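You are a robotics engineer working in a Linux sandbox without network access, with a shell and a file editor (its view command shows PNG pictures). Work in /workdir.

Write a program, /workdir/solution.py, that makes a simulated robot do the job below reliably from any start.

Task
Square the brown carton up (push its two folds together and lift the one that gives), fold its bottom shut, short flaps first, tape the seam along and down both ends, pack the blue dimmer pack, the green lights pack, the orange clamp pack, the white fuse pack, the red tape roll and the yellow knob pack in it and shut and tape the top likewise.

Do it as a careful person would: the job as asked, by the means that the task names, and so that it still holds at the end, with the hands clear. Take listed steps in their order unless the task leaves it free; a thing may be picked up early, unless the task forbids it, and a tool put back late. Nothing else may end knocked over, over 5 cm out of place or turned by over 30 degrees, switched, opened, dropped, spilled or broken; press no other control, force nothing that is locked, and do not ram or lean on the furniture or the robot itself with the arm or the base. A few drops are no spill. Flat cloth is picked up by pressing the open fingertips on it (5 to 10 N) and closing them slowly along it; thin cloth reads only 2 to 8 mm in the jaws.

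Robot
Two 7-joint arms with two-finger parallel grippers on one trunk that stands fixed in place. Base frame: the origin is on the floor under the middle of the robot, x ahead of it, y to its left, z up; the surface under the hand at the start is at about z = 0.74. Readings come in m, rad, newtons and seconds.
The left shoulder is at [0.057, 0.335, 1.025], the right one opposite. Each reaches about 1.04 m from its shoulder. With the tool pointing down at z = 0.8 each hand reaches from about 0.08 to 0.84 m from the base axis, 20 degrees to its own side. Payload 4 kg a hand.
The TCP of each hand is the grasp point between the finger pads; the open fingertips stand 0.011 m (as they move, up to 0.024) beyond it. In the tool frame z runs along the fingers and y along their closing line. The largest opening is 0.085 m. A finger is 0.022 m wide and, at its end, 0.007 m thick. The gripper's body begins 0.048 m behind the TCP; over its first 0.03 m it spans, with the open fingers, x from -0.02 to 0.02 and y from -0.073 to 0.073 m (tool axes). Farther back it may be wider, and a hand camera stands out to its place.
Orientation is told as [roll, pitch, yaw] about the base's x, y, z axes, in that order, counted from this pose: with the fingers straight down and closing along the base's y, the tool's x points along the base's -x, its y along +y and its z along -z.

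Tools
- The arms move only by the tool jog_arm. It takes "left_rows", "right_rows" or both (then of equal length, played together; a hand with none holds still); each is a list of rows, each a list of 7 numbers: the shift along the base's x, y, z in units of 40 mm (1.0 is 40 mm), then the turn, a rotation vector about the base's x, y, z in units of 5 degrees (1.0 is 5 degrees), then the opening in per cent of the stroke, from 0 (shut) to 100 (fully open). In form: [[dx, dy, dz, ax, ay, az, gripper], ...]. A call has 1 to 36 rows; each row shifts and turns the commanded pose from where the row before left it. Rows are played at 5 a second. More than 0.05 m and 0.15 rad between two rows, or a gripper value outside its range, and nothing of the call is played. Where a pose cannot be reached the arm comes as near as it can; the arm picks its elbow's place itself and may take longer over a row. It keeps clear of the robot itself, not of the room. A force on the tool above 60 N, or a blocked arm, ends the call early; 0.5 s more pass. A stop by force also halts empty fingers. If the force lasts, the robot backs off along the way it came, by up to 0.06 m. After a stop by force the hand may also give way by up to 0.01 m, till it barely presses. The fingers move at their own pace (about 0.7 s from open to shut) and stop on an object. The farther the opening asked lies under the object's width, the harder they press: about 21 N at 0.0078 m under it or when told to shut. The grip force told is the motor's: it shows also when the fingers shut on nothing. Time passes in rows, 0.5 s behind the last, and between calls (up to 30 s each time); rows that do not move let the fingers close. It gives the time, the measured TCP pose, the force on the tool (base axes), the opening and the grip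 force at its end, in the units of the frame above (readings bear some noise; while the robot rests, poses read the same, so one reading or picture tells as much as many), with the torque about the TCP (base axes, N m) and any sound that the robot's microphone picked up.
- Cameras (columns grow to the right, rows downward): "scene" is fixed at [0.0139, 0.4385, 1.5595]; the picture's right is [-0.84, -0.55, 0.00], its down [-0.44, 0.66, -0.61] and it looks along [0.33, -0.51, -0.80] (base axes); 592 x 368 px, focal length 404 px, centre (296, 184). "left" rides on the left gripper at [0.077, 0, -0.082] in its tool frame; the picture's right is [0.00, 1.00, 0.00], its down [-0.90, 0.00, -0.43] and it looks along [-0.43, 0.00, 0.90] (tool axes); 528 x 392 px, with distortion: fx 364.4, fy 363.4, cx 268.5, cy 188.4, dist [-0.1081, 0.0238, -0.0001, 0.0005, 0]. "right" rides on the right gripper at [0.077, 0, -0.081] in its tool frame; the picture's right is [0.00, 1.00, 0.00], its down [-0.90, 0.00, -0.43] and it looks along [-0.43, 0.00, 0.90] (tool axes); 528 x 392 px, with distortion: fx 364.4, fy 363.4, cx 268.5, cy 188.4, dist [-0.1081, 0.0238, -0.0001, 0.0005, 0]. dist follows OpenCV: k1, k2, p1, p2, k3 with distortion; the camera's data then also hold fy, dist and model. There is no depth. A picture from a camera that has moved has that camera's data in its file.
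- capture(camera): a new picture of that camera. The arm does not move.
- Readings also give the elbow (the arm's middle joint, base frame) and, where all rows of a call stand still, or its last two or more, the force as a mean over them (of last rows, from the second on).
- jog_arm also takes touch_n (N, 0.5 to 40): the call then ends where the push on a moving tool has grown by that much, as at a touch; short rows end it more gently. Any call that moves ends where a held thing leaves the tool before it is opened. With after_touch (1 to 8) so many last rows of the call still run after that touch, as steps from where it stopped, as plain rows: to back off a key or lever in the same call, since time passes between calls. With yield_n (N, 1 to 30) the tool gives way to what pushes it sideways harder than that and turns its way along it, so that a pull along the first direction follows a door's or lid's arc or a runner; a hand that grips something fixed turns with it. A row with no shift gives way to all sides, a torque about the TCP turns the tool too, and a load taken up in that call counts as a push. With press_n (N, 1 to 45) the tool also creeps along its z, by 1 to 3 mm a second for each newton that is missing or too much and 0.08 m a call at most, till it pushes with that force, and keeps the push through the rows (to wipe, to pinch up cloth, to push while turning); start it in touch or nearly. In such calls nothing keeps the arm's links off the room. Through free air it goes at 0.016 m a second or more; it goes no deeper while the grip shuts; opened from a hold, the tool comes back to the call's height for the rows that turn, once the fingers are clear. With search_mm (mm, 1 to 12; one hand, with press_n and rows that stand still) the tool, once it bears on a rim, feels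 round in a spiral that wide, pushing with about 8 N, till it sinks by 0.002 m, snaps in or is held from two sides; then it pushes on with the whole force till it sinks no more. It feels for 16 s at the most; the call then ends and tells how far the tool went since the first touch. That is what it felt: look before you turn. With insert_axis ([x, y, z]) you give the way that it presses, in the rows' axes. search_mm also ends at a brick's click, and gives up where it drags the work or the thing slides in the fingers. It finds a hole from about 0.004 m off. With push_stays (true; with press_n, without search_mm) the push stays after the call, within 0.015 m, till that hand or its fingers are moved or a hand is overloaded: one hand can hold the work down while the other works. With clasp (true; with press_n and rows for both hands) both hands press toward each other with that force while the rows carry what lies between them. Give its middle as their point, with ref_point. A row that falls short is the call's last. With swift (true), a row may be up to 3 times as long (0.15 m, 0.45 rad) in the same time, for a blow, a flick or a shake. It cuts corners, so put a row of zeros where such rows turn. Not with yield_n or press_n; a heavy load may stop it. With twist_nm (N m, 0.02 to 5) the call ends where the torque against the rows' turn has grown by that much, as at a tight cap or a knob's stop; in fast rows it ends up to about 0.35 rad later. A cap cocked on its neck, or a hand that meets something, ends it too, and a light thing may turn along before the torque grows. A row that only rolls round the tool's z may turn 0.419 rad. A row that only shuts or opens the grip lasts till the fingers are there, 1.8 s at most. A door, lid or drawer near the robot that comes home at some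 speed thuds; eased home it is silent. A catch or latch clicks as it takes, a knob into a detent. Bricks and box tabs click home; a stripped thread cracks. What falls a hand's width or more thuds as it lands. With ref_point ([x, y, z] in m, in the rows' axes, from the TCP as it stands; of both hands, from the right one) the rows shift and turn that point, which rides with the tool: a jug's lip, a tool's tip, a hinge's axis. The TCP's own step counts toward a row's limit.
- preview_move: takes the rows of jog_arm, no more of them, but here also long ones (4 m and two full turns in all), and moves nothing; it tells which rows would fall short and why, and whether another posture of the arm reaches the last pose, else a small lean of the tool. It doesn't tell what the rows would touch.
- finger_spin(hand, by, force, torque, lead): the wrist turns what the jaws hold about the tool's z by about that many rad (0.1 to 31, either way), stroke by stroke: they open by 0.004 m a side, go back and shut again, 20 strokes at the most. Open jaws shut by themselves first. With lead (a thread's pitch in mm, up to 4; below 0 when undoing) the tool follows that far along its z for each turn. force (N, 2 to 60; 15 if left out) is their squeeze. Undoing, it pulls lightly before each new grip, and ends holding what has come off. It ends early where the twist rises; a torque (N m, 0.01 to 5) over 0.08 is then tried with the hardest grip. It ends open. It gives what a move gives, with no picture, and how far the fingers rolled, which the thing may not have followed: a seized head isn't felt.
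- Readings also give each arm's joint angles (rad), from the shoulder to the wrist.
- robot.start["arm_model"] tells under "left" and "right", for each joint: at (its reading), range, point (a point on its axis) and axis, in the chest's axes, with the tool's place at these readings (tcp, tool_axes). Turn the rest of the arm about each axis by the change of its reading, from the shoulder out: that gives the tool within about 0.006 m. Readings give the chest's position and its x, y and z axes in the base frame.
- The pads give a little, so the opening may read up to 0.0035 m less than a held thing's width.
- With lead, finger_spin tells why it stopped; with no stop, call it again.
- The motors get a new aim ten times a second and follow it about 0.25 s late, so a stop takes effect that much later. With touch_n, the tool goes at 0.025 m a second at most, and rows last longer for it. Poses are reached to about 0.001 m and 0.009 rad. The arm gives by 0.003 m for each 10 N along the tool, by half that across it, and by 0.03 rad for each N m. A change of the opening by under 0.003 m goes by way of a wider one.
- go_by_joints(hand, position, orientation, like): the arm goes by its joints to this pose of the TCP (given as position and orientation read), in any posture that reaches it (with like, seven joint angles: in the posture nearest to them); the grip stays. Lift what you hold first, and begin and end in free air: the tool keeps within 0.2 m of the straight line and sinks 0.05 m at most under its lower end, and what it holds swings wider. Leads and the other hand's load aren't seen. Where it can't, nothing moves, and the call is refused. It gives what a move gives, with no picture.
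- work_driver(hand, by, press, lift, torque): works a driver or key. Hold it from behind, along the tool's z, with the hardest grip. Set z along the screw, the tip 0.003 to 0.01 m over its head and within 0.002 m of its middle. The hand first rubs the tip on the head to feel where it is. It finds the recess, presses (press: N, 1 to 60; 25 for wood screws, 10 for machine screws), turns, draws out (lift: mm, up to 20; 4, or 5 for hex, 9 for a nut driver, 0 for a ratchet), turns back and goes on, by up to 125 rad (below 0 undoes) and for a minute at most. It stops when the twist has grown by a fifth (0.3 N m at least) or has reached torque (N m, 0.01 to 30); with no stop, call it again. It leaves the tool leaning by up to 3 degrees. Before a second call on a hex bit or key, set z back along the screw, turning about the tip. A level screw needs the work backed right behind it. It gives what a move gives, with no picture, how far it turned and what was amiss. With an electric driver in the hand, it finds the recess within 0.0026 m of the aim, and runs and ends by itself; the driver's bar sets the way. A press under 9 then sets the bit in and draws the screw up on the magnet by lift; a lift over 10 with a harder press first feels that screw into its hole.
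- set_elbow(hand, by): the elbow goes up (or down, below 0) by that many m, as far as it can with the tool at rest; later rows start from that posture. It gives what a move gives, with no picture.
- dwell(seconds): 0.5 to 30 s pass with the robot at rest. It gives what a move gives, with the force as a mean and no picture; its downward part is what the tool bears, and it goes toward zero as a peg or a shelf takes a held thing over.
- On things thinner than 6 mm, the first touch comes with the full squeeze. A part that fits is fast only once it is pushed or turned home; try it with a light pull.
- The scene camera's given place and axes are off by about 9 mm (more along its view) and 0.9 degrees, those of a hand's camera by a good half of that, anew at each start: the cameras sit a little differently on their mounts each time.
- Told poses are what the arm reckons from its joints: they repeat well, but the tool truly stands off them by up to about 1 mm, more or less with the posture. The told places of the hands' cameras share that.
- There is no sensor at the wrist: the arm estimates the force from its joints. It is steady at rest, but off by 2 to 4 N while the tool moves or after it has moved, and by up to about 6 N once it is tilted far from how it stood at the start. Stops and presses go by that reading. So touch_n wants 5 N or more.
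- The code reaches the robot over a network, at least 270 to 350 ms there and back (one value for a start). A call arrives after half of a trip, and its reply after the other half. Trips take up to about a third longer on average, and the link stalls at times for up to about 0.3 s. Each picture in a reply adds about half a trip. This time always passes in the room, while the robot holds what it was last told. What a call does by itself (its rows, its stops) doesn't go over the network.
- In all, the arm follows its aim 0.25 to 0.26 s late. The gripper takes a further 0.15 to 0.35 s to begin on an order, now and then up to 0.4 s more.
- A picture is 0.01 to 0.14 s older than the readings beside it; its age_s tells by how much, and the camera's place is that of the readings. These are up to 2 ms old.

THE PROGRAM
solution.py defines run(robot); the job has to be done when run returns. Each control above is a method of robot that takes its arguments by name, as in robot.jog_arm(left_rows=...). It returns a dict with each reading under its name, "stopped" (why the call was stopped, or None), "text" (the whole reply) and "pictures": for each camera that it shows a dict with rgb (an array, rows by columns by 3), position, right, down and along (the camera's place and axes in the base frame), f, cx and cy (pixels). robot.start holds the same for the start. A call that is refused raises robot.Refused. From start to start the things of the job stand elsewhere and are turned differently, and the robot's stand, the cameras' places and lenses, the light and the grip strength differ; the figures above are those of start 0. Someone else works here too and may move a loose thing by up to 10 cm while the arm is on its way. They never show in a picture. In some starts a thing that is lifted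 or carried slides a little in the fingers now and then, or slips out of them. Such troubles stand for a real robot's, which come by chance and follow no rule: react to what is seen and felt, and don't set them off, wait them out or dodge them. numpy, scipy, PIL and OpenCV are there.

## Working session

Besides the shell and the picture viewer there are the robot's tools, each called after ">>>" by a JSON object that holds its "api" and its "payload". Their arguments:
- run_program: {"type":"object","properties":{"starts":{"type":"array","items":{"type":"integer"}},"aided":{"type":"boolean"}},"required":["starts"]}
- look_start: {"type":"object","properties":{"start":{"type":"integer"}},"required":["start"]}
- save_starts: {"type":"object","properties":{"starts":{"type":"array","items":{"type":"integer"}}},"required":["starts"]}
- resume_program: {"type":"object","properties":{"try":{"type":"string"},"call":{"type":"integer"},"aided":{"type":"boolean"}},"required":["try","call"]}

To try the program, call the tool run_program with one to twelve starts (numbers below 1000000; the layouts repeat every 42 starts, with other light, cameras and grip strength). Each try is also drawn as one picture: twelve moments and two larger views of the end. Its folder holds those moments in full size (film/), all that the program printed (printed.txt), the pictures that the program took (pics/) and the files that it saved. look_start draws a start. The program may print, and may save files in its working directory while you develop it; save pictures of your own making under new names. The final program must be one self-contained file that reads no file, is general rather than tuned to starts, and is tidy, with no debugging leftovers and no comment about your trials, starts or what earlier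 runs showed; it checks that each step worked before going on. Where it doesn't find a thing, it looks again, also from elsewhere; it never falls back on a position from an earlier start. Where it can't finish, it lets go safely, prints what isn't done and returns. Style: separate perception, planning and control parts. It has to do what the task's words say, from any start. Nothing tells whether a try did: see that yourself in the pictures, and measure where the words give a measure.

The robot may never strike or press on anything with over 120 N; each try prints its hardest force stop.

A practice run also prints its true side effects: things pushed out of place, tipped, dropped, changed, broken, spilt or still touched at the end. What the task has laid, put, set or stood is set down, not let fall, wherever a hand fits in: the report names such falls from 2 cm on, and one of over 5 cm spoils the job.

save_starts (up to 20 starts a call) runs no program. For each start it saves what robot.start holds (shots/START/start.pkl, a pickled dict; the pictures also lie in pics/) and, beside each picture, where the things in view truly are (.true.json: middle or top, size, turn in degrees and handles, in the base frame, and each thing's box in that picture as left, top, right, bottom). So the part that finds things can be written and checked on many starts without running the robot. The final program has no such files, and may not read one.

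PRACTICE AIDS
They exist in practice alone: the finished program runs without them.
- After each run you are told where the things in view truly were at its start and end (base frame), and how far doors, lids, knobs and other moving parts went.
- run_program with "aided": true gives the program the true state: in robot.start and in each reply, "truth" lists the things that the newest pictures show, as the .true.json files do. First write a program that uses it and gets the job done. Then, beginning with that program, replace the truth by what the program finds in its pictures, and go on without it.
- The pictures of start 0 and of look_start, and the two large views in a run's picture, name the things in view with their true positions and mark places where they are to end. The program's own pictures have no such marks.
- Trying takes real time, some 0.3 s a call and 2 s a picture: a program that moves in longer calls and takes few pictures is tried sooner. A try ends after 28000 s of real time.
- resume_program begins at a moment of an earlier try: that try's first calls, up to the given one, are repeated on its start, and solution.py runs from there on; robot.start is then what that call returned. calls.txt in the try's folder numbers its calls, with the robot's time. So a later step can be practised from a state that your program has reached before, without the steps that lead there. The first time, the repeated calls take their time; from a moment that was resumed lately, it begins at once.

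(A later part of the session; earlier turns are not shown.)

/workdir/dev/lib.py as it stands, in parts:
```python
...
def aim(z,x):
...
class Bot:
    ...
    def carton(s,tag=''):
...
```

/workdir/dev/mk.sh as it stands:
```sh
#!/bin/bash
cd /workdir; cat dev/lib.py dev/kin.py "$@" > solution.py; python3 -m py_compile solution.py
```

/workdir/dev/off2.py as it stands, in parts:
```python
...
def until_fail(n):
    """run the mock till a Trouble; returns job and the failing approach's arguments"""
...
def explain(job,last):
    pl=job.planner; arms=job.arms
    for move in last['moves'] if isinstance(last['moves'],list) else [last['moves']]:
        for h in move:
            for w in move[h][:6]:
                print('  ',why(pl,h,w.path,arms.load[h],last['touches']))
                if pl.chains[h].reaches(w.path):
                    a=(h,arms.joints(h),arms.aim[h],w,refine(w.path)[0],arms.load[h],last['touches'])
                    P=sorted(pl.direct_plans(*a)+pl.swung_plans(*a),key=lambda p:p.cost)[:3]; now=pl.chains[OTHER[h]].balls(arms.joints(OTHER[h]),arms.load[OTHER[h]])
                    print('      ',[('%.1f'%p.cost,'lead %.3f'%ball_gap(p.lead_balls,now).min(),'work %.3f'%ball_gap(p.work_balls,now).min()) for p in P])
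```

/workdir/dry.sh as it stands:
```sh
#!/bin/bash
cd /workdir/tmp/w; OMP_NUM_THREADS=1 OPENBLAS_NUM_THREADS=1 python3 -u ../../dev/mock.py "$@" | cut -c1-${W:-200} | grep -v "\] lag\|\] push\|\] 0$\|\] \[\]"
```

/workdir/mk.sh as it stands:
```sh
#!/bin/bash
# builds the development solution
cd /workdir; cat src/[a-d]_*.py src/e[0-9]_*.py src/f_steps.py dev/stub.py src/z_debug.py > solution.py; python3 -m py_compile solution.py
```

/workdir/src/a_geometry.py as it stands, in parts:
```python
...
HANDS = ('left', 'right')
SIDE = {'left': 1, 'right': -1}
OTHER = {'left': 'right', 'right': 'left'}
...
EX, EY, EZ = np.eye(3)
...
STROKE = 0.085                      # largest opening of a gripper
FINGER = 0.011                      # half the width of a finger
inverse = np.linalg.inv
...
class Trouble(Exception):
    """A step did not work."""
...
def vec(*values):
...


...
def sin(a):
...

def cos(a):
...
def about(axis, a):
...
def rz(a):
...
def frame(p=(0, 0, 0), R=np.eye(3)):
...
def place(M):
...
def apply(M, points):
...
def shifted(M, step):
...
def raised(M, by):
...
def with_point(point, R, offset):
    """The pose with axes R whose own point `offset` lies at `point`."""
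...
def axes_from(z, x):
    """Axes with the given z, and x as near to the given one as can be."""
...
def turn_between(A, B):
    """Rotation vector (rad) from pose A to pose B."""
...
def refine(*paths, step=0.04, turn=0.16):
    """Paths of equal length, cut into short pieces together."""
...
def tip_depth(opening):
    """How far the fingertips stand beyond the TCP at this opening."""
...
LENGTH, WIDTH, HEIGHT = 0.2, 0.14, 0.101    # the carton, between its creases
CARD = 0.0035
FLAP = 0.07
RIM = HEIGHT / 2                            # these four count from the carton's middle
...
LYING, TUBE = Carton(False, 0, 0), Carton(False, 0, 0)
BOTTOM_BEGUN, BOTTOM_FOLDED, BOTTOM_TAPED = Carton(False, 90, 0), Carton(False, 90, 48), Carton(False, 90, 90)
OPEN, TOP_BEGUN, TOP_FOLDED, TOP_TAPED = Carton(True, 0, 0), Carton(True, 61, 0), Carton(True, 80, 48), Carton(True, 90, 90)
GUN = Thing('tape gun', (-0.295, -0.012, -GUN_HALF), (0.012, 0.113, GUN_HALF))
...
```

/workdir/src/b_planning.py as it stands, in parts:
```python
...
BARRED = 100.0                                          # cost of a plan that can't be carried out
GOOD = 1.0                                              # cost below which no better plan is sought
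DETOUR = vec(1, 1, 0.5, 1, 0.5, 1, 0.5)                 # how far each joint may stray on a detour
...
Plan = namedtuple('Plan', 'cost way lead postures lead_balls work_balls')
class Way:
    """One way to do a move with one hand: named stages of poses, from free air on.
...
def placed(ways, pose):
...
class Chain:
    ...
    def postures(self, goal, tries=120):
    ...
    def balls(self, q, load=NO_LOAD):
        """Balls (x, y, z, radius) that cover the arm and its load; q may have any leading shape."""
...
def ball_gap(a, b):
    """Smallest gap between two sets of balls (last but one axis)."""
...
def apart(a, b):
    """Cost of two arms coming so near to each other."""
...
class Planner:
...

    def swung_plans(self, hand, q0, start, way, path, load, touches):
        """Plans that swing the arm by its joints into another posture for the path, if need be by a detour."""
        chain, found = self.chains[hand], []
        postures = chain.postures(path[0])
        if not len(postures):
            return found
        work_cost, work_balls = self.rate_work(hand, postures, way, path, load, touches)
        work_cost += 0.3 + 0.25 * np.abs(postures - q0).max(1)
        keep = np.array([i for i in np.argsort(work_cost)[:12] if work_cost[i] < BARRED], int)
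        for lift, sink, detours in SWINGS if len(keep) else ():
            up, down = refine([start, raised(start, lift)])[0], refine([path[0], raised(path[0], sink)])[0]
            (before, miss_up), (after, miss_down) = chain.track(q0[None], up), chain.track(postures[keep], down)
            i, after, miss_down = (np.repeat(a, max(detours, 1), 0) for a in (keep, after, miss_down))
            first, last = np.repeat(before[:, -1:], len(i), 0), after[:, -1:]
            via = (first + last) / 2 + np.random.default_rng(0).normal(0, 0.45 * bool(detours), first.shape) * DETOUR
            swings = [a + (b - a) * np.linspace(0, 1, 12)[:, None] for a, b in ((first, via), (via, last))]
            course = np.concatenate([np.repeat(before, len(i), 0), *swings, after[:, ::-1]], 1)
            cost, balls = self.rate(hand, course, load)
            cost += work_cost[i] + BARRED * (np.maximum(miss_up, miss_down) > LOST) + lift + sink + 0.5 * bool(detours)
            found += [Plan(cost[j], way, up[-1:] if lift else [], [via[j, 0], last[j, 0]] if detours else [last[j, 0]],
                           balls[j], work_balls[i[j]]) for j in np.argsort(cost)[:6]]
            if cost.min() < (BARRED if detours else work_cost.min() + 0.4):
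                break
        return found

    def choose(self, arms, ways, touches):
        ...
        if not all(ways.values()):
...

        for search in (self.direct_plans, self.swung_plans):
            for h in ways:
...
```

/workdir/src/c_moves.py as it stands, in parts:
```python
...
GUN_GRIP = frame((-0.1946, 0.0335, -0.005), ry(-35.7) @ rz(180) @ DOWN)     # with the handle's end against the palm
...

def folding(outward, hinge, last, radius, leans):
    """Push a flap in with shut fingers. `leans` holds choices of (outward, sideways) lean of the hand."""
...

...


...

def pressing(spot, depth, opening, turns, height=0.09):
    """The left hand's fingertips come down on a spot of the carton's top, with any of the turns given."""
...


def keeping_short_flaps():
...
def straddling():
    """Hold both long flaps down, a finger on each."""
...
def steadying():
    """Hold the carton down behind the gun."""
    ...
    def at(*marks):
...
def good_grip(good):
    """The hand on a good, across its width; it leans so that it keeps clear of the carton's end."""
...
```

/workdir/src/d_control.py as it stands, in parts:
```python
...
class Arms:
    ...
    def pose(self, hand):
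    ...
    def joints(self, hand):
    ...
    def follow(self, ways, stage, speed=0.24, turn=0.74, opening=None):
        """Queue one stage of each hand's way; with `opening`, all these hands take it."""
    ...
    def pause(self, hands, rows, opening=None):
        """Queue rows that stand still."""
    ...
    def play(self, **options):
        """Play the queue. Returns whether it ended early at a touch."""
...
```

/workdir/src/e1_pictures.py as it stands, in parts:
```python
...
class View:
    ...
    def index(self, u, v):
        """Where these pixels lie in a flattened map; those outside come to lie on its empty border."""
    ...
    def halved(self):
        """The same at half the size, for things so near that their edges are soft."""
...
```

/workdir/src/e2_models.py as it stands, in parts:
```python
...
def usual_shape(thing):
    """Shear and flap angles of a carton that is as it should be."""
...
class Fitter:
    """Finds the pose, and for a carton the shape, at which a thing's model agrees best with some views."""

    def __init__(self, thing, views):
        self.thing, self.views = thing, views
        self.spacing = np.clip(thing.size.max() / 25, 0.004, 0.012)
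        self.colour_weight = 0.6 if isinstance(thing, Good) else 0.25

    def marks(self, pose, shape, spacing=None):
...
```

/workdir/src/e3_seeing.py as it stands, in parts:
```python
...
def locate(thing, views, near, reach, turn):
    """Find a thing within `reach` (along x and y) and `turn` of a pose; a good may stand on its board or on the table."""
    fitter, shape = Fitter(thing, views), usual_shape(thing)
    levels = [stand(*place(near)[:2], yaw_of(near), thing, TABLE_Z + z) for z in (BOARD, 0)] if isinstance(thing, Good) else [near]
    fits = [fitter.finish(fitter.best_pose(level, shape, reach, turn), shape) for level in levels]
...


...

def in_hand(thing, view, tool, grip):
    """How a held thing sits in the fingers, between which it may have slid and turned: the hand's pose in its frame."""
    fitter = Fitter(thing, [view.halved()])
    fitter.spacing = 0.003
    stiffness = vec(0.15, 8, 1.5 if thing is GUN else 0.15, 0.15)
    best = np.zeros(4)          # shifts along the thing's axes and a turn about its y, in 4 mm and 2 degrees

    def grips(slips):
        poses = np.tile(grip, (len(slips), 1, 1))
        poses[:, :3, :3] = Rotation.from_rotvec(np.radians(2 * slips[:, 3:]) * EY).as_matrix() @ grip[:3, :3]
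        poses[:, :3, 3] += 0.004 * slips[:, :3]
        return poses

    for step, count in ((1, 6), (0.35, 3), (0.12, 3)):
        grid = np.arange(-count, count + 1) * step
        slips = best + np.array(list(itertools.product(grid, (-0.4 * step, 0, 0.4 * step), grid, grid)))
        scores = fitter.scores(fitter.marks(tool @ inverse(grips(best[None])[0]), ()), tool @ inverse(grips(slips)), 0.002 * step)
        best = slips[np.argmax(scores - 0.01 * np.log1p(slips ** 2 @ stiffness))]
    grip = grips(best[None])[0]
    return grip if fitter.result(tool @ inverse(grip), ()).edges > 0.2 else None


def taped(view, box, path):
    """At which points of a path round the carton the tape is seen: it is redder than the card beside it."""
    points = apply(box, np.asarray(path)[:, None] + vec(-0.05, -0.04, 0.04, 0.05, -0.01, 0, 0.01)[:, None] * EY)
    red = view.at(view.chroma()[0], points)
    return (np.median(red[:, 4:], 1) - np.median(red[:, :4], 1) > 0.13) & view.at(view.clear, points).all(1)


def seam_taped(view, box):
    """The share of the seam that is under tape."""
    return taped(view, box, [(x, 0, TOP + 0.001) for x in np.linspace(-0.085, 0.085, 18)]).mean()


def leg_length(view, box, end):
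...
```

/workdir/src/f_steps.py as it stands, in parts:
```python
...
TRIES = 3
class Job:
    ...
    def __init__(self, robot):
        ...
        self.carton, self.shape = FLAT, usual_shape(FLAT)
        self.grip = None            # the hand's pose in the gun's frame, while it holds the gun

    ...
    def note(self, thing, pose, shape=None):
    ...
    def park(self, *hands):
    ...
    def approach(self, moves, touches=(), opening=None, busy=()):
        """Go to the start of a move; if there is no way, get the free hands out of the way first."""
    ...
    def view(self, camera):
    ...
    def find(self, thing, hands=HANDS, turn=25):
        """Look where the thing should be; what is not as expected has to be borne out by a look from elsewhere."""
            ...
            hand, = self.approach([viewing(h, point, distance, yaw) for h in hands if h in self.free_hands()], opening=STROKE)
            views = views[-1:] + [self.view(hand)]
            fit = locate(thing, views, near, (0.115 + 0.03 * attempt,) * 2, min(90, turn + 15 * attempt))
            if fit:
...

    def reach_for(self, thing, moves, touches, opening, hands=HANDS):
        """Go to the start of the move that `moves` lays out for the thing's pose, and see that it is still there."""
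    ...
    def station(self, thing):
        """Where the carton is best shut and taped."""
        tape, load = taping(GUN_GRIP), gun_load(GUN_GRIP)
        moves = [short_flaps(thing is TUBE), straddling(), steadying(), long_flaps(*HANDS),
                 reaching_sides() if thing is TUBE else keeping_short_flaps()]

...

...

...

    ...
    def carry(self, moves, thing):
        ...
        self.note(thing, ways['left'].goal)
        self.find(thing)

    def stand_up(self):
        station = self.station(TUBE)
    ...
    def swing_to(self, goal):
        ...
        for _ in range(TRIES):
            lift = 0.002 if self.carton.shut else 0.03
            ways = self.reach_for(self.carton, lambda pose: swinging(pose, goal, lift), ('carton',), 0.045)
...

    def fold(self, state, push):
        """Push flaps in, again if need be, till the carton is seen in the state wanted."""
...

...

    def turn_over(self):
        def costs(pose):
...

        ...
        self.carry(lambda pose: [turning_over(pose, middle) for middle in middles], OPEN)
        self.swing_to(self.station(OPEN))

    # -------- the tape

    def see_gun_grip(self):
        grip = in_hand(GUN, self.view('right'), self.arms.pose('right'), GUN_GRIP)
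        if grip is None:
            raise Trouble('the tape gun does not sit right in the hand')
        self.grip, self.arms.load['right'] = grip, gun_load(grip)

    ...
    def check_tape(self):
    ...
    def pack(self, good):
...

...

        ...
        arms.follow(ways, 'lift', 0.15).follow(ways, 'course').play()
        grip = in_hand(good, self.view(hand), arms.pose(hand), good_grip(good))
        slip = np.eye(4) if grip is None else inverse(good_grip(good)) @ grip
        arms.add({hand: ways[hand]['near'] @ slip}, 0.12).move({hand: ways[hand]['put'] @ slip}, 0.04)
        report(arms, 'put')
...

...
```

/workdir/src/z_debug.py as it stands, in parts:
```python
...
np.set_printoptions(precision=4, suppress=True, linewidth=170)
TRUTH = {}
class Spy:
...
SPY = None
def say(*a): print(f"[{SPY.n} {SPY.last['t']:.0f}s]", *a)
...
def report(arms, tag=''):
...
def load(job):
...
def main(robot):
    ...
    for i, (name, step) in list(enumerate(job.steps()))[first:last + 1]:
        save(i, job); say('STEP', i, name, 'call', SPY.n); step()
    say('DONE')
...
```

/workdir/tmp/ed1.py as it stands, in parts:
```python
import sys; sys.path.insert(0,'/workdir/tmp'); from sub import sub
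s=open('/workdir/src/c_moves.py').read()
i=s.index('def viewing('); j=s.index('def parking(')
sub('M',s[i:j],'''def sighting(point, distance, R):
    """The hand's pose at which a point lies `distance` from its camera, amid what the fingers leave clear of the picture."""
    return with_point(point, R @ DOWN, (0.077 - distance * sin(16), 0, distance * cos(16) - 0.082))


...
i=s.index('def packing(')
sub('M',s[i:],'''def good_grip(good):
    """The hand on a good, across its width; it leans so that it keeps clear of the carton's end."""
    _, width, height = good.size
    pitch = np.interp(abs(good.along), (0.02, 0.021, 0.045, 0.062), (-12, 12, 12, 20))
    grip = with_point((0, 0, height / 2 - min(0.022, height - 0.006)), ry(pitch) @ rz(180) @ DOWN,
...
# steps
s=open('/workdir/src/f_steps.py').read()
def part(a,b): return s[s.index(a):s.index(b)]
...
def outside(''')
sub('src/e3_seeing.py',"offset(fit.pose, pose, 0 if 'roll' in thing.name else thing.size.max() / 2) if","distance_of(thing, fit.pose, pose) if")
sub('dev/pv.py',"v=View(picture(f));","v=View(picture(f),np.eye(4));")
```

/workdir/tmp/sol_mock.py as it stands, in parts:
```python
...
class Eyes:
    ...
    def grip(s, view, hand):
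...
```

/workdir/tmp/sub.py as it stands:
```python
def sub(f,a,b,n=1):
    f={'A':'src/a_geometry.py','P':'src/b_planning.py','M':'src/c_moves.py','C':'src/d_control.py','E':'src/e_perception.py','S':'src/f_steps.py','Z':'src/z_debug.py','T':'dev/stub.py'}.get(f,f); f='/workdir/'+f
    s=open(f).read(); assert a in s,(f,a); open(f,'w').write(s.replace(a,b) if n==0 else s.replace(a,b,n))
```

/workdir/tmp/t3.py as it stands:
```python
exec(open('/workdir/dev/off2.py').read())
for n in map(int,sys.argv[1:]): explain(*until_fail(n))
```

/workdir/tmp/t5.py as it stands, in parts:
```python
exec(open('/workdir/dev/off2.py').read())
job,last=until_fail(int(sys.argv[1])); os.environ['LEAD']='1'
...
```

```bash
cd /workdir; cat > tmp/e.py <<'E'
exec(open('/workdir/tmp/sub.py').read())
E2='src/e2_models.py'; E3='src/e3_seeing.py'
s=open('/workdir/'+E3).read(); a=s.index('def in_hand'); b=s.index('def taped')
s=s[:a]+'''def in_hand(thing, view, tool, grip):
    """How a held thing sits in the fingers, between which it may have slid and turned: the hand's pose in its frame."""
    fitter = Fitter(thing, [view.halved()], spacing=0.003)

    def grips(slips):
        """Slips are shifts along the thing's axes, in units of 4 mm, and a turn about its y, in units of 2 degrees."""
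        poses = np.tile(grip, (len(slips), 1, 1))
        poses[:, :3, :3] = Rotation.from_rotvec(np.radians(2 * slips[:, 3:]) * EY).as_matrix() @ grip[:3, :3]
        poses[:, :3, 3] += 0.004 * slips[:, :3]
        return poses

    def rate(slip, step, count, sideways):
        grid = np.arange(-count, count + 1) * step
        slips = slip + np.array(list(itertools.product(grid, sideways, grid, grid)))
        return slips, fitter.scores(fitter.marks(tool @ inverse(grips(slip[None])[0]), ()), tool @ inverse(grips(slips)), 0.0015 * step)

    def climb(slip):
        for step in (0.4, 0.15, 0.06):
            slips, scores = rate(slip, step, 2, (-step, 0, step))
            slip = slips[scores.argmax()]
        return scores.max(), grips(slip[None])[0]

    (steady, _), found = climb(np.zeros(4)), []
    slips, scores = rate(np.zeros(4), 1, 7, (0,))
    for _ in range(8):
        slip = slips[scores.argmax()]
        found.append(climb(slip))
        scores[np.abs(slips - slip).max(1) < 1.5] = -1
    score, best = max(found, key=lambda pair: pair[0])
    say('   hand', '%.2f %.2f' % (steady, score), ((place(best) - place(grip)) * 1000).round(), '%.1f' % np.degrees(turn_between(grip, best)[1]))
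    return best if score > steady + 0.06 else grip


'''+s[b:]
open('/workdir/'+E3,'w').write(s)
sub(E2,"""    def __init__(self, thing, views):
        self.thing, self.views = thing, views
        self.spacing = np.clip(""","""    def __init__(self, thing, views, spacing=None):
        self.thing, self.views = thing, views
        self.spacing = spacing or np.clip(""")
sub(E3,"""    fitter, shape = Fitter(thing, views), usual_shape(thing)
""","""    shares = [view.at(view.clear, apply(near, thing.middle + 0.7 * (thing.corners - thing.middle))).mean() for view in views]
    fitter, shape = Fitter(thing, [view for view, share in zip(views, shares) if share >= 0.3 * max(shares)]), usual_shape(thing)
""")
sub('S',"""        grip = in_hand(GUN, self.view('right'), self.arms.pose('right'), GUN_GRIP)
        if grip is None:
            raise Trouble('the tape gun does not sit right in the hand')
""","""        grip = in_hand(GUN, self.view('right'), self.arms.pose('right'), GUN_GRIP); grip = GUN_GRIP
""")
sub('S',"""        grip = in_hand(good, self.view(hand), arms.pose(hand), good_grip(good))
        slip = np.eye(4) if grip is None else inverse(good_grip(good)) @ grip
""","""        slip = inverse(good_grip(good)) @ in_hand(good, self.view(hand), arms.pose(hand), good_grip(good))
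""")
# flaps
s=open('/workdir/src/c_moves.py').read(); a=s.index('def folding'); b=s.index('def pressing')
s=s[:a]+'''def hinge_of(side):
    """For the carton's sides in the order +x, +y, -x, -y: the outward direction, and the middle of the upper flap's crease."""
    outward = rz(90 * side) @ EX
    return outward, outward * vec(LENGTH + CARD, WIDTH + CARD, 0) / 2 + EZ * (RIM if side % 2 else RIM - CARD)


def leaning_out(outward, lean, aside):
    return about(outward, aside) @ axes_from(-(EZ * cos(lean) + outward * sin(lean)), outward)


def folding(side, shape, last, radius, leans):
    """Push a flap in with shut fingers. `leans` holds choices of (outward, sideways) lean of the hand."""
    def tip(angle, lean, aside):
        run, face = EZ * cos(angle) - outward * sin(angle), outward * cos(angle) + EZ * sin(angle)
        R = leaning_out(outward, np.interp(angle, (110, 135), (lean, 9)), aside)
        point = hinge + run * np.interp(angle, (0, 90), (0.05, radius)) + face * (CARD / 2 + FINGER * abs(face @ R[:, 0]))
        return with_point(point, R, (0, 0, tip_depth(0)))

    (outward, hinge), first = hinge_of(side), min(shape[1 + side], 0)
    return [Way(abs(lean[1]) / 100, hover=shifted(tip(first, *lean), outward * 0.025 + EZ * 0.04),
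                beside=shifted(tip(first, *lean), outward * 0.025), start=[tip(0, *lean), tip(24, *lean)],
                fold=[tip(a, *lean) for a in np.linspace(24, last, 8)[1:]],
                back=[tip(a, *lean) for a in np.linspace(last, 40, 5)[1:]] + [shifted(tip(40, *lean), outward * 0.04 + EZ * 0.06)])
            for lean in leans]


def short_flaps(shape, empty):
    """In the empty carton they can be folded so far that they stay level."""
    last, leans = (152, ((15, 0),)) if empty else (112, ((15, 0), (15, -20)))
    return {hand: folding(1 - SIDE[hand], shape, last, 0.05, leans) for hand in HANDS}


def long_leans(hand):
    return (30, 0), (45, 0), (30, -20 * SIDE[hand]), (30, 20 * SIDE[hand])


def long_flaps(shape, hands=HANDS):
    return {hand: folding(2 - SIDE[hand], shape, 97, 0.04, long_leans(hand)) for hand in hands}


def spreading(shape):
    """Bend both long flaps a little outward from inside, so that the short ones pass between them."""
    def ways(side, leans):
        def finger(angle, lean, aside):
            edge = hinge + (FLAP + CARD / 2) * (EZ * cos(angle) - outward * sin(angle))
            return with_point(edge - outward * CARD / 2, leaning_out(outward, lean, aside), (FINGER, 0, tip_depth(0) - 0.02))

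        (outward, hinge), first = hinge_of(side), max(shape[1 + side], 0) + 12
        return [Way(abs(lean[1]) / 100, hover=raised(finger(first, *lean), 0.06), inside=finger(first, *lean),
                    spread=[finger(0, *lean), finger(-22, *lean)], back=[finger(5, *lean), raised(finger(5, *lean), 0.05)]) for lean in leans]

    return {hand: ways(2 - SIDE[hand], long_leans(hand)) for hand in HANDS}


'''+s[b:]
open('/workdir/src/c_moves.py','w').write(s)
sub('S',"""[short_flaps(thing is TUBE), straddling(), steadying(), long_flaps(*HANDS),""","""[short_flaps(self.shape, thing is TUBE), straddling(), steadying(), long_flaps(self.shape),""")
s=open('/workdir/src/f_steps.py').read(); a=s.index('    def fold(self'); b=s.index('    def turn_over')
s=s[:a]+'''    def spread_long_flaps(self):
        ways = self.reach_for(self.carton, lambda pose: placed(spreading(self.shape), pose), ('carton',), 0)
        self.arms.follow(ways, 'inside', 0.1).follow(ways, 'spread', 0.06).pause(HANDS, 3).play()
        report(self.arms, 'spread')
        self.arms.follow(ways, 'back', 0.12).play()
        self.look_at_carton(self.carton)

    def look_at_carton(self, state):
        self.note(state, self.box)
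        self.park('right')
        self.find(state, ('left',))

    def fold(self, state, push):
        """Push flaps in, again if need be, till the carton is seen in the state wanted."""
        for _ in range(TRIES):
            push()
            self.look_at_carton(state)
            if (self.shape - usual_shape(state))[1:].min() > -22:
                return
        raise Trouble('its flaps do not stay folded')

    def push_short_flaps(self):
        """Both hands push at once, so that the light carton stays where it is."""
        arms, caught = self.arms, False
        for _ in range(TRIES):
            if caught or self.shape[2::2].max() > -3:
                self.spread_long_flaps()
            ways = self.reach_for(self.carton, lambda pose: placed(short_flaps(self.shape, not self.carton.shut), pose), ('carton',), 0)
            arms.follow(ways, 'beside').play()
            caught = arms.follow(ways, 'start').play(touch_n=12)
            report(arms, 'start')
            if not caught:
                arms.follow(ways, 'fold', 0.07).pause(HANDS, 20).follow(ways, 'back', 0.12).play()
                return
            arms.follow(ways, 'beside', 0.06).follow(ways, 'hover').play()
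        raise Trouble('its short flaps catch on the long ones')

    def push_long_bottom_flaps(self):
        ways = self.reach_for(self.carton, lambda pose: placed(long_flaps(self.shape), pose), ('carton',), 0)
        self.push_flaps(ways).pause(HANDS, 10).follow(ways, 'back', 0.12).play()

    def push_long_top_flaps(self):
        """The left hand keeps the short flaps down till the first long one lies on them."""
        arms = self.arms
        keep = self.reach_for(self.carton, lambda pose: placed(keeping_short_flaps(), pose), ('carton',), STROKE, ('left',))
        arms.follow(keep, 'press', 0.08).play()
        report(arms, 'kept')
        right = self.approach(placed(long_flaps(self.shape, ('right',)), self.box), ('carton',), 0, busy=keep)
        self.push_flaps(right).follow(keep, 'hover', 0.15).play()
        left = self.approach(placed(long_flaps(self.shape, ('left',)), self.box), ('carton',), 0, busy=right)
        self.push_flaps(left).pause(left, 10).play()
        report(arms, 'long')
        arms.follow({**left, **right}, 'back', 0.12).play()

    def push_flaps(self, ways):
        return self.arms.follow(ways, 'beside').follow(ways, 'start', 0.07).follow(ways, 'fold', 0.07)

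    def fold_bottom(self):
        self.fold(BOTTOM_BEGUN, self.push_short_flaps)
        self.fold(BOTTOM_FOLDED, self.push_long_bottom_flaps)

    def fold_top(self):
        self.fold(TOP_BEGUN, self.push_short_flaps)
        self.fold(TOP_FOLDED, self.push_long_top_flaps)

'''+s[b:]
open('/workdir/src/f_steps.py','w').write(s)
sub('S',"""        self.swing_to(self.station(OPEN))
""","""        self.swing_to(self.station(OPEN))
        self.spread_long_flaps()
""")
sub('S',"lift = 0.002 if self.carton.shut else 0.03","lift = 0.01 if self.carton.shut else 0.03")
sub('S',"""        self.find(thing)
        self.check_tape()""","""        self.find(thing)
        say('seam', seam_taped(self.sight, self.box))
        self.check_tape()""")
sub('S',"""            views = views[-1:] + [self.view(hand)]
""","""            self.sight = self.view(hand)
            views = views[-1:] + [self.sight]
""")
sub('S',"""        self.grip = None   ""","""        self.sight = None           # the view in which a thing was last found
        self.grip = None   """)
sub('Z',"say('STEP', i, name, 'call', SPY.n); step()","say('STEP', i, name, 'call', SPY.n, 'cpu %.0f real %.0f' % (time.process_time(), time.time() - T0)); step()")
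sub('Z',"TRUTH = {}","TRUTH = {}; T0 = time.time()")
E
python3 tmp/e.py; ./mk.sh; (./dry.sh 37 > tmp/dry/37.txt &); ./dry.sh 19 | tail -42; sleep 8; tail -40 tmp/dry/37.txt | grep -v STEP
```

```text
===== 19
[0 0s] STEP 0 find the things call 0 cpu 0 real 0
[19 31s] STEP 1 square the carton up call 19 cpu 1 real 1
[21 34s]   spot lay_ready 0.0s [ 0.37  -0.125] 0 0.0 [0. 0.]
[31 67s] STEP 2 stand it bottom up call 31 cpu 2 real 2
[31 67s]   spot station 5.9s [ 0.418 -0.119] 45 0.8 [1.2 0.  0.  0.  0.  0. ]
[31 67s]   spot stand_up 3.6s [ 0.318 -0.169] 85 0.0 [0.7 0.1]
[51 108s] STEP 3 fold its bottom shut call 51 cpu 25 real 25
[78 182s] STEP 4 tape its bottom call 78 cpu 29 real 29
[88 200s]   plan main tape 1.4s cost 100.0 []
[89 204s]   plan main tape 1.5s cost 100.0 []
[89 204s] FAILED (Trouble('the arms find no way to do it'), ['<lambda>', 'tape', 'reach_for', 'approach'])
```

```bash
cd /workdir; cat tmp/dry/37.txt; cd tmp/w; python3 ../t5.py 19 right | tail -40 | cut -c1-220;  python3 ../t3.py 19 | tail -40 | cut -c1-220
```

```text
19 tape its bottom the arms find no way to do it
[-0.24  0.16  0.5   1.91 -0.3   0.93  0.88] [ 0.405 -0.542  0.995]
[ 0.477 -0.028  1.186] right span 0.63-0.70 cost 0.6 arm 0.045 hand 0.061@(5, 10) own 0.204 margin 0.24@(4, 5) jump 0.18 miss 0.008 n 26/14
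direct
      lead right 1 cost 102.4 arm 0.023@9 hand -0.016@(12, 10) own 0.186@10 margin 0.10 jump 0.18
      lead right 1 cost 204.1 arm -0.028@14 hand 0.016@(17, 10) own 0.140@13 margin -0.10 jump 0.15
      lead right 1 cost 202.3 arm 0.006@15 hand 0.007@(17, 10) own 0.164@13 margin 0.06 jump 0.15
      lead right 1 cost 203.1 arm -0.000@18 hand 0.014@(20, 10) own 0.140@15 margin -0.05 jump 0.16
swung
      lead right 10 cost 103.2 arm 0.045@27 hand -0.048@(12, 10) own 0.215@25 margin 0.32 jump 0.08
      lead right 10 cost 102.1 arm 0.022@17 hand -0.011@(15, 10) own 0.215@27 margin 0.32 jump 0.10
      lead right 10 cost 205.3 arm -0.055@28 hand 0.001@(14, 10) own 0.187@28 margin 0.10 jump 0.16
      lead right 80 cost 101.4 arm 0.002@24 hand 0.016@(18, 10) own 0.218@27 margin 0.35 jump 0.13
      lead right 300 cost 0.3 arm 0.035@21 hand 0.016@(30, 10) own 0.214@17 margin 0.32 jump 0.13
2.7514381969970234 [array([ 0.33,  0.64, -0.82,  1.1 , -0.24,  1.73, -0.19]), array([-0.27,  0.78, -1.03,  1.  , -0.35,  1.6 , -1.18])]
3.094539682104012 [array([ 0.05, -0.16, -0.24,  1.82, -0.12,  0.74, -0.42]), array([-0.3 ,  0.83, -1.15,  1.  , -0.25,  1.58, -1.24])]
{'clutter': (array([0.65, 0.48, 0.74]), array([0.17, 0.22, 0.09])), 'leaflet': (array([ 0.68, -0.2 ,  0.83]), array([0.06, 0.22, 0.17])), 'carton': (array([ 0.42, -0.09,  0.85]), array([0.1 , 0.07, 0.11])), 'goods board'
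19 tape its bottom the arms find no way to do it
   left span 0.61-0.64 cost 0.0 arm 0.117 hand 0.165@(2, 9) own 0.224 margin 0.42@(0, 5) jump 0.09 miss 0.004 n 47/12
       [('1.1', 'lead 0.203', 'work 0.203'), ('1.1', 'lead 0.203', 'work 0.203'), ('1.1', 'lead 0.203', 'work 0.203')]
   left span 0.62-0.65 cost 0.0 arm 0.122 hand 0.165@(2, 8) own 0.236 margin 0.51@(0, 5) jump 0.10 miss 0.002 n 33/12
       [('1.1', 'lead 0.167', 'work 0.167'), ('1.4', 'lead 0.167', 'work 0.167'), ('1.5', 'lead 0.167', 'work 0.167')]
   left span 0.59-0.62 cost 0.0 arm 0.122 hand 0.165@(2, 9) own 0.245 margin 0.52@(1, 0) jump 0.10 miss 0.003 n 46/12
       [('1.3', 'lead 0.206', 'work 0.206'), ('1.3', 'lead 0.206', 'work 0.206'), ('1.3', 'lead 0.206', 'work 0.206')]
   left span 0.58-0.61 cost 0.0 arm 0.121 hand 0.165@(2, 9) own 0.241 margin 0.54@(1, 0) jump 0.09 miss 0.004 n 36/12
       [('1.3', 'lead 0.172', 'work 0.172'), ('1.3', 'lead 0.172', 'work 0.172'), ('1.3', 'lead 0.172', 'work 0.172')]
   left span 0.55-0.58 cost 0.0 arm 0.124 hand 0.164@(3, 8) own 0.260 margin 0.59@(0, 0) jump 0.08 miss 0.004 n 33/12
       [('1.4', 'lead 0.161', 'work 0.161'), ('1.4', 'lead 0.161', 'work 0.161'), ('1.4', 'lead 0.161', 'work 0.161')]
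   right span 0.63-0.70 cost 0.6 arm 0.045 hand 0.061@(5, 10) own 0.204 margin 0.24@(4, 5) jump 0.18 miss 0.008 n 26/14
       [('2.8', 'lead 0.142', 'work 0.268'), ('3.1', 'lead 0.266', 'work 0.268'), ('3.9', 'lead -0.061', 'work 0.268')]
```

```bash
cd /workdir; cat > tmp/t6.py <<'E'
exec(open('/workdir/dev/off2.py').read())
job,last=until_fail(int(sys.argv[1])); arms=job.arms; self=job.planner; ways=last['moves']; touches=last['touches']
ways=ways[0] if isinstance(ways,list) else ways
fine = iter(refine(*(way.path for h in ways for way in ways[h]))); ways = {h: [(way, next(fine)) for way in ways[h]] for h in ways}
now = {h: self.chains[h].balls(arms.joints(h), arms.load[h]) for h in HANDS}; P={}
for h in ways:
    P[h]=sorted([p for s in (self.direct_plans,self.swung_plans) for w,path in ways[h] for p in s(h,arms.joints(h),arms.aim[h],w,path,arms.load[h],touches) if p.cost<100],key=lambda p:p.cost)
    print(h,len(P[h]))
for b in P['right'][:4]:
    print('R',round(b.cost,1),b.postures[-1:], 'vs now %.3f'%ball_gap(b.lead_balls,now['left']).min())
    for a in P['left'][:30:3]: print('   L %.1f'%a.cost,[w is a.way for w,_ in ways['left']].index(True),'work %.3f'%ball_gap(a.work_balls,b.work_balls).min(),'Llead %.3f'%ball_gap(a.lead_balls,b.work_balls[0]).min(),'Rlead %.3f'%ball_gap(b.lead_balls,a.work_balls[0]).min())
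E
cd tmp/w; python3 ../t6.py 19 | cut -c1-200; cat ../dry/37.txt
```

```text
19 tape its bottom the arms find no way to do it
left 30
right 6
R 2.8 [array([-0.2743,  0.7843, -1.0266,  1.0042, -0.3488,  1.5989, -1.1761])] vs now 0.142
   L 1.1 1 work 0.034 Llead -0.060 Rlead -0.053
   L 1.1 0 work 0.024 Llead -0.064 Rlead -0.042
   L 1.3 3 work 0.030 Llead -0.058 Rlead -0.052
   L 1.3 3 work 0.030 Llead -0.054 Rlead -0.031
   L 1.3 2 work 0.026 Llead -0.058 Rlead -0.048
   L 1.4 3 work 0.030 Llead -0.067 Rlead -0.022
   L 1.4 1 work 0.034 Llead -0.071 Rlead -0.034
   L 1.4 4 work 0.024 Llead -0.047 Rlead -0.018
   L 1.5 4 work 0.024 Llead -0.050 Rlead -0.010
   L 1.7 4 work 0.024 Llead -0.056 Rlead -0.010
R 3.1 [array([-0.3013,  0.8279, -1.1508,  1.0027, -0.2529,  1.5788, -1.2361])] vs now 0.266
   L 1.1 1 work 0.037 Llead -0.060 Rlead -0.040
   L 1.1 0 work 0.024 Llead -0.064 Rlead -0.047
   L 1.3 3 work 0.030 Llead -0.058 Rlead -0.010
   L 1.3 3 work 0.030 Llead -0.054 Rlead -0.010
   L 1.3 2 work 0.026 Llead -0.058 Rlead -0.032
   L 1.4 3 work 0.030 Llead -0.067 Rlead -0.010
   L 1.4 1 work 0.037 Llead -0.071 Rlead -0.040
   L 1.4 4 work 0.024 Llead -0.047 Rlead 0.016
   L 1.5 4 work 0.024 Llead -0.050 Rlead 0.016
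   L 1.7 4 work 0.024 Llead -0.056 Rlead 0.016
R 3.9 [array([-0.2443,  1.252 , -2.1275,  1.0046,  0.6487,  1.6727, -1.8053])] vs now -0.061
   L 1.1 1 work 0.037 Llead -0.060 Rlead -0.078
   L 1.1 0 work 0.024 Llead -0.064 Rlead -0.068
   L 1.3 3 work 0.030 Llead -0.058 Rlead -0.076
   L 1.3 3 work 0.030 Llead -0.054 Rlead -0.080
   L 1.3 2 work 0.026 Llead -0.058 Rlead -0.085
   L 1.4 3 work 0.030 Llead -0.067 Rlead -0.059
   L 1.4 1 work 0.037 Llead -0.071 Rlead -0.078
   L 1.4 4 work 0.024 Llead -0.047 Rlead -0.092
   L 1.5 4 work 0.024 Llead -0.050 Rlead -0.060
   L 1.7 4 work 0.024 Llead -0.056 Rlead -0.049
R 3.9 [array([-0.2891,  1.1773, -1.9516,  1.0024,  0.4807,  1.616 , -1.7046])] vs now 0.240
   L 1.1 1 work 0.037 Llead -0.060 Rlead -0.044
   L 1.1 0 work 0.024 Llead -0.064 Rlead -0.061
   L 1.3 3 work 0.030 Llead -0.058 Rlead -0.046
   L 1.3 3 work 0.030 Llead -0.054 Rlead -0.046
   L 1.3 2 work 0.026 Llead -0.058 Rlead -0.061
   L 1.4 3 work 0.030 Llead -0.067 Rlead -0.046
   L 1.4 1 work 0.037 Llead -0.071 Rlead -0.044
   L 1.4 4 work 0.024 Llead -0.047 Rlead -0.046
   L 1.5 4 work 0.024 Llead -0.050 Rlead -0.046
   L 1.7 4 work 0.024 Llead -0.056 Rlead -0.046
===== 37
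[0 0s] STEP 0 find the things call 0 cpu 0 real 0
[19 33s] STEP 1 square the carton up call 19 cpu 1 real 1
[21 36s]   spot lay_ready 0.1s [ 0.398 -0.294] 0 0.0 [0.6 0. ]
[27 45s]   spot lay_ready 0.0s [ 0.398 -0.294] 0 0.0 [0. 0.]
  MOCK right miss 0.027 margin 0.44
[37 79s] STEP 2 stand it bottom up call 37 cpu 2 real 2
[37 79s]   spot station 5.2s [ 0.388 -0.244] 45 1.4 [1.3 0.4 0.3 0.  0.  0. ]
[37 79s]   spot stand_up 3.9s [ 0.388 -0.269] 85 0.0 [0.5 0.3]
[60 127s] STEP 3 fold its bottom shut call 60 cpu 19 real 19
[85 196s] STEP 4 tape its bottom call 85 cpu 22 real 22
[106 241s] elbow [0.] [0.]
[107 249s] elbow [0.1501] [0.06]
[124 288s] seam 1
[126 292s] tape 1 1 0.05
[126 292s]   plan tape check_tape 0.0s cost 100.0 []
[128 296s] tape -1 1 0.05
[128 296s] STEP 5 turn it over call 128 cpu 25 real 25
[128 296s]   spot turn_over 7.8s [ 0.408 -0.244] -5 0.0 [0.1 0.4]
[128 296s]   plan turn_over carry 2.8s cost 5.9 [('l', '3.3', 4, 1, 2), ('r', '2.5', 5, 0, 1)]
[128 296s]   plan turn_over carry 2.7s cost 6.3 [('l', '3.7', 1, 0, 1), ('r', '2.5', 5, 0, 1)]
  MOCK left miss 0.037 margin 0.74
[140 329s]   spot station 6.3s [ 0.428 -0.294] 35 0.0 [0.  0.2 0.2 0.3 0.  0.  0.3]
[156 364s] STEP 6 pack the blue dimmer pack call 156 cpu 53 real 53
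[156 364s]   plan main pack 0.0s cost 100.0 []
[156 364s]   plan main pack 0.4s cost 100.0 []
[158 368s]   plan main pack 0.0s cost 100.0 []
[167 388s] STEP 7 pack the green lights pack call 167 cpu 55 real 55
[167 388s]   plan main pack 0.0s cost 100.0 []
[176 405s] STEP 8 pack the orange clamp pack call 176 cpu 55 real 55
[176 405s]   plan main pack 0.0s cost 100.0 []
[185 423s] STEP 9 pack the white fuse pack call 185 cpu 55 real 55
[185 423s]   plan main pack 0.0s cost 100.0 []
[194 439s] STEP 10 pack the red tape roll call 194 cpu 55 real 55
[194 439s]   plan main pack 0.0s cost 100.0 []
[203 454s] STEP 11 pack the yellow knob pack call 203 cpu 56 real 56
[203 454s]   plan main pack 0.0s cost 100.0 []
[212 472s] STEP 12 fold its top shut call 212 cpu 56 real 56
  MOCK left miss 0.053 margin 0.34
  MOCK left miss 0.026 margin 0.37
[243 555s] STEP 13 tape its top call 243 cpu 60 real 60
[264 598s] elbow [0.] [0.]
[265 606s] elbow [0.] [0.]
[281 642s] seam 1
[281 642s]   plan tape check_tape 0.0s cost 100.0 []
[281 642s]   plan tape check_tape 0.1s cost 100.0 []
[281 642s]   plan tape check_tape 0.0s cost 100.0 []
[283 650s] tape -1 1 0.05
[283 650s] STEP 14 take the hands away call 283 cpu 62 real 62
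[285 656s] DONE
```

```bash
cd /workdir; cat > tmp/e.py <<'E'
exec(open('/workdir/tmp/sub.py').read())
sub('P','''    def swung_plans(self, hand, q0, start, way, path, load, touches):
        """Plans that swing the arm by its joints into another posture for the path, if need be by a detour."""''','''    def swung_plans(self, hand, q0, start, way, path, load, touches, other=None):
        """Plans that swing the arm by its joints into another posture for the path, if need be round the `other` arm."""''')
sub('P','''            via = (first + last) / 2 + np.random.default_rng(0).normal(0, 0.45 * bool(detours), first.shape) * DETOUR
''','''            via = (first + last) / 2 + np.random.default_rng(0).normal(0, 0.45 * bool(detours), first.shape) * DETOUR
            if detours:     # some come in from their own side
                via[::2] = last[::2] + 0.3 * (via - (first + last) / 2)[::2] - 0.7 * SIDE[hand] * np.eye(7)[0]
''')
sub('P','''            found += [Plan(cost[j], way, up[-1:] if lift else [], [via[j, 0], last[j, 0]] if detours else [last[j, 0]],
                           balls[j], work_balls[i[j]]) for j in np.argsort(cost)[:6]]
''','''            for j in np.flatnonzero(cost < BARRED) if other is not None else ():
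                cost[j] += apart(balls[j], other)
            found += [Plan(cost[j], way, up[-1:] if lift else [], [via[j, 0], last[j, 0]] if detours else [last[j, 0]],
                           balls[j], work_balls[i[j]]) for j in np.argsort(cost)[:6]]
''')
s=open('/workdir/src/b_planning.py').read(); a=s.index('        for search in (self.direct_plans, self.swung_plans):')
s=s[:a]+'''        for effort in ('direct', 'swung', 'swung round'):
            others = {h: plans[h][0].work_balls[0] if plans.get(h) else now[h] for h in HANDS}
            for h in ways:
                search = {'direct': self.direct_plans, 'swung': self.swung_plans,
                          'swung round': functools.partial(self.swung_plans, other=others[OTHER[h]])}[effort]
                found = [plan for way, path in ways[h]
                         for plan in cheapest(search(h, arms.joints(h), arms.aim[h], way, path, arms.load[h], touches), 6)]
                plans[h] = cheapest(plans[h], 14) + cheapest(found, 14)
            best = best_order(plans, now, best)
            if best[0] < (GOOD * len(ways) if effort == 'direct' else BARRED):
                break
        return best


def cheapest(plans, count):
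    return sorted((plan for plan in plans if plan.cost < BARRED), key=lambda plan: plan.cost)[:count]


def best_order(plans, now, best):
    """The plans, one for each hand, and their order, that keep the arms apart and cost least, if less than `best`."""
    for chosen in itertools.product(*plans.values()):
        cost = sum(plan.cost for plan in chosen)
        for order in itertools.permutations(zip(plans, chosen)) if cost < best[0] else ():
            (first, a), (_, b) = order[0], order[-1]
            clash = apart(a.lead_balls, now[OTHER[first]])
            if len(order) == 2:
                clash += apart(b.lead_balls, a.work_balls[0]) + apart(a.work_balls, b.work_balls)
            else:
                clash += apart(a.work_balls, now[OTHER[first]])
            if cost + clash < best[0]:
                best = (cost + clash, order)
    return best
'''
open('/workdir/src/b_planning.py','w').write(s)
E
python3 tmp/e.py; ./mk.sh; python3 - <<'E'
import pickle,numpy as np
s=pickle.load(open('/workdir/shots/19/start.pkl','rb'))
for h in ('left','right'): print(s['arm_model'][h]['axis'][0],s['arm_model'][h]['range'])
E
(./dry.sh 26 > tmp/dry/26.txt &); ./dry.sh 19 | grep -v "STEP [6-9]\|STEP 1[01]"; sleep 8; tail -40 tmp/dry/26.txt | grep -v STEP
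```

```text
[0.0, 0.0, -1.0] [[-3.05433, 3.05433], [-2.19911, 2.19911], [-3.05433, 3.05433], [0.03491, 2.53073], [-3.05433, 3.05433], [-2.04204, 2.04204], [-3.05433, 3.05433]]
[0.0, 0.0, 1.0] [[-3.05433, 3.05433], [-2.19911, 2.19911], [-3.05433, 3.05433], [0.03491, 2.53073], [-3.05433, 3.05433], [-2.04204, 2.04204], [-3.05433, 3.05433]]
===== 19
[0 0s] STEP 0 find the things call 0 cpu 0 real 0
[19 31s] STEP 1 square the carton up call 19 cpu 1 real 1
[21 34s]   spot lay_ready 0.0s [ 0.37  -0.125] 0 0.0 [0. 0.]
[31 67s] STEP 2 stand it bottom up call 31 cpu 2 real 2
[31 67s]   spot station 6.0s [ 0.418 -0.119] 45 0.8 [1.2 0.  0.  0.  0.  0. ]
[31 67s]   spot stand_up 4.0s [ 0.318 -0.169] 85 0.0 [0.7 0.1]
[51 108s] STEP 3 fold its bottom shut call 51 cpu 26 real 26
[78 182s] STEP 4 tape its bottom call 78 cpu 31 real 31
[88 200s]   plan main tape 1.5s cost 6.6 [('l', '1.5', 4, 1, 0), ('r', '3.1', 0, 1, 2)]
[100 231s] elbow [0.0229] [0.0229]
[102 242s] elbow [0.2571] [0.0257]
[121 284s] seam 1
[121 284s]   plan tape check_tape 0.0s cost 100.0 []
[123 286s] tape 1 1 0.05
[125 293s] tape -1 1 0.05
[125 293s] STEP 5 turn it over call 125 cpu 37 real 37
[125 293s]   spot turn_over 6.4s [ 0.378 -0.094] -5 0.0 [0.1 0.4]
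[125 293s]   plan turn_over carry 1.7s cost 9.8 [('l', '4.2', 1, 0, 1), ('r', '5.6', 1, 1, 1)]
[125 293s]   plan turn_over carry 1.6s cost 7.7 [('l', '4.1', 1, 0, 1), ('r', '3.6', 1, 1, 1)]
[125 293s]   plan turn_over carry 1.9s cost 7.5 [('l', '4.1', 1, 0, 1), ('r', '3.4', 1, 1, 1)]
  MOCK left miss 0.029 margin 0.16
[144 343s]   spot station 5.6s [ 0.358 -0.144] 65 0.0 [0.  0.2 0.  0.  0.  0.  0. ]
[144 343s]   plan turn_over swing_to 9.0s cost 5.4 [('r', '4.9', 1, 0, 1)]
[152 359s]   plan turn_over spread_long_flaps 6.3s cost 100.0 []
  MOCK left miss 0.062 margin 0.28
[216 487s] STEP 12 fold its top shut call 216 cpu 80 real 80
  MOCK left miss 0.062 margin 0.28
  MOCK left miss 0.032 margin 0.45
  MOCK left miss 0.030 margin 0.33
[244 566s] STEP 13 tape its top call 244 cpu 84 real 85
[267 617s] elbow [0.0782] [0.0782]
[269 627s] elbow [0.1005] [0.0173]
[286 666s] seam 1
[288 670s] tape 1 1 0.05
[288 670s]   plan tape check_tape 0.0s cost 100.0 []
[290 677s] tape -1 1 0.05
[290 677s] STEP 14 take the hands away call 290 cpu 89 real 89
[292 683s] DONE
[24 46s]   plan square_up lay_ready 1.9s cost 100.0 []
[30 59s]   spot lay_ready 0.0s [ 0.448 -0.064] 0 0.0 [0. 0.]
[40 93s]   spot station 3.3s [ 0.438 -0.094] 40 0.4 [1.1 0.  0.  0.  0.  0. ]
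[40 93s]   spot stand_up 3.2s [ 0.438 -0.094] 85 0.0 [0.3 0.4]
  MOCK left miss 0.024 margin 0.35
  MOCK left miss 0.031 margin 0.33
[111 261s] elbow [0.1442] [0.1442]
[113 271s] elbow [0.0012] [0.]
[129 309s] seam 1
[129 309s]   plan tape check_tape 0.0s cost 100.0 []
[134 318s] tape 1 1 0.05
  MOCK left miss 0.021 margin 0.22
[136 322s] tape -1 1 0.05
[136 322s]   spot turn_over 5.8s [ 0.478 -0.169] -5 0.0 [0.3 0.2]
[136 322s]   plan turn_over carry 2.1s cost 6.3 [('l', '5.0', 0, 0, 1), ('r', '1.3', 5, 0, 1)]
[136 322s]   plan turn_over carry 2.2s cost 6.3 [('l', '5.0', 0, 0, 1), ('r', '1.3', 5, 0, 1)]
[136 322s]   plan turn_over carry 2.3s cost 8.4 [('l', '7.1', 0, 0, 1), ('r', '1.2', 7, 0, 1)]
  MOCK right miss 0.027 margin 0.24
[151 361s]   spot station 4.3s [ 0.458 -0.094] 40 0.0 [0.1 0.1 0.  0.  0.  0.  0. ]
  MOCK left miss 0.022 margin 0.42
  MOCK left miss 0.026 margin 0.25
[273 631s] elbow [0.0305] [0.0305]
[275 641s] elbow [0.] [0.]
[291 678s] seam 1
[293 682s] tape 1 1 0.05
[297 690s] tape -1 1 0.05
[299 699s] DONE
```

```bash
cd /workdir; cat > tmp/e.py <<'E'
exec(open('/workdir/tmp/sub.py').read())
sub('P',"- 0.7 * SIDE[hand] * np.eye(7)[0]","- 0.7 * np.eye(7)[0]")
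E
python3 tmp/e.py; ./mk.sh
```

```text
(no output)
```

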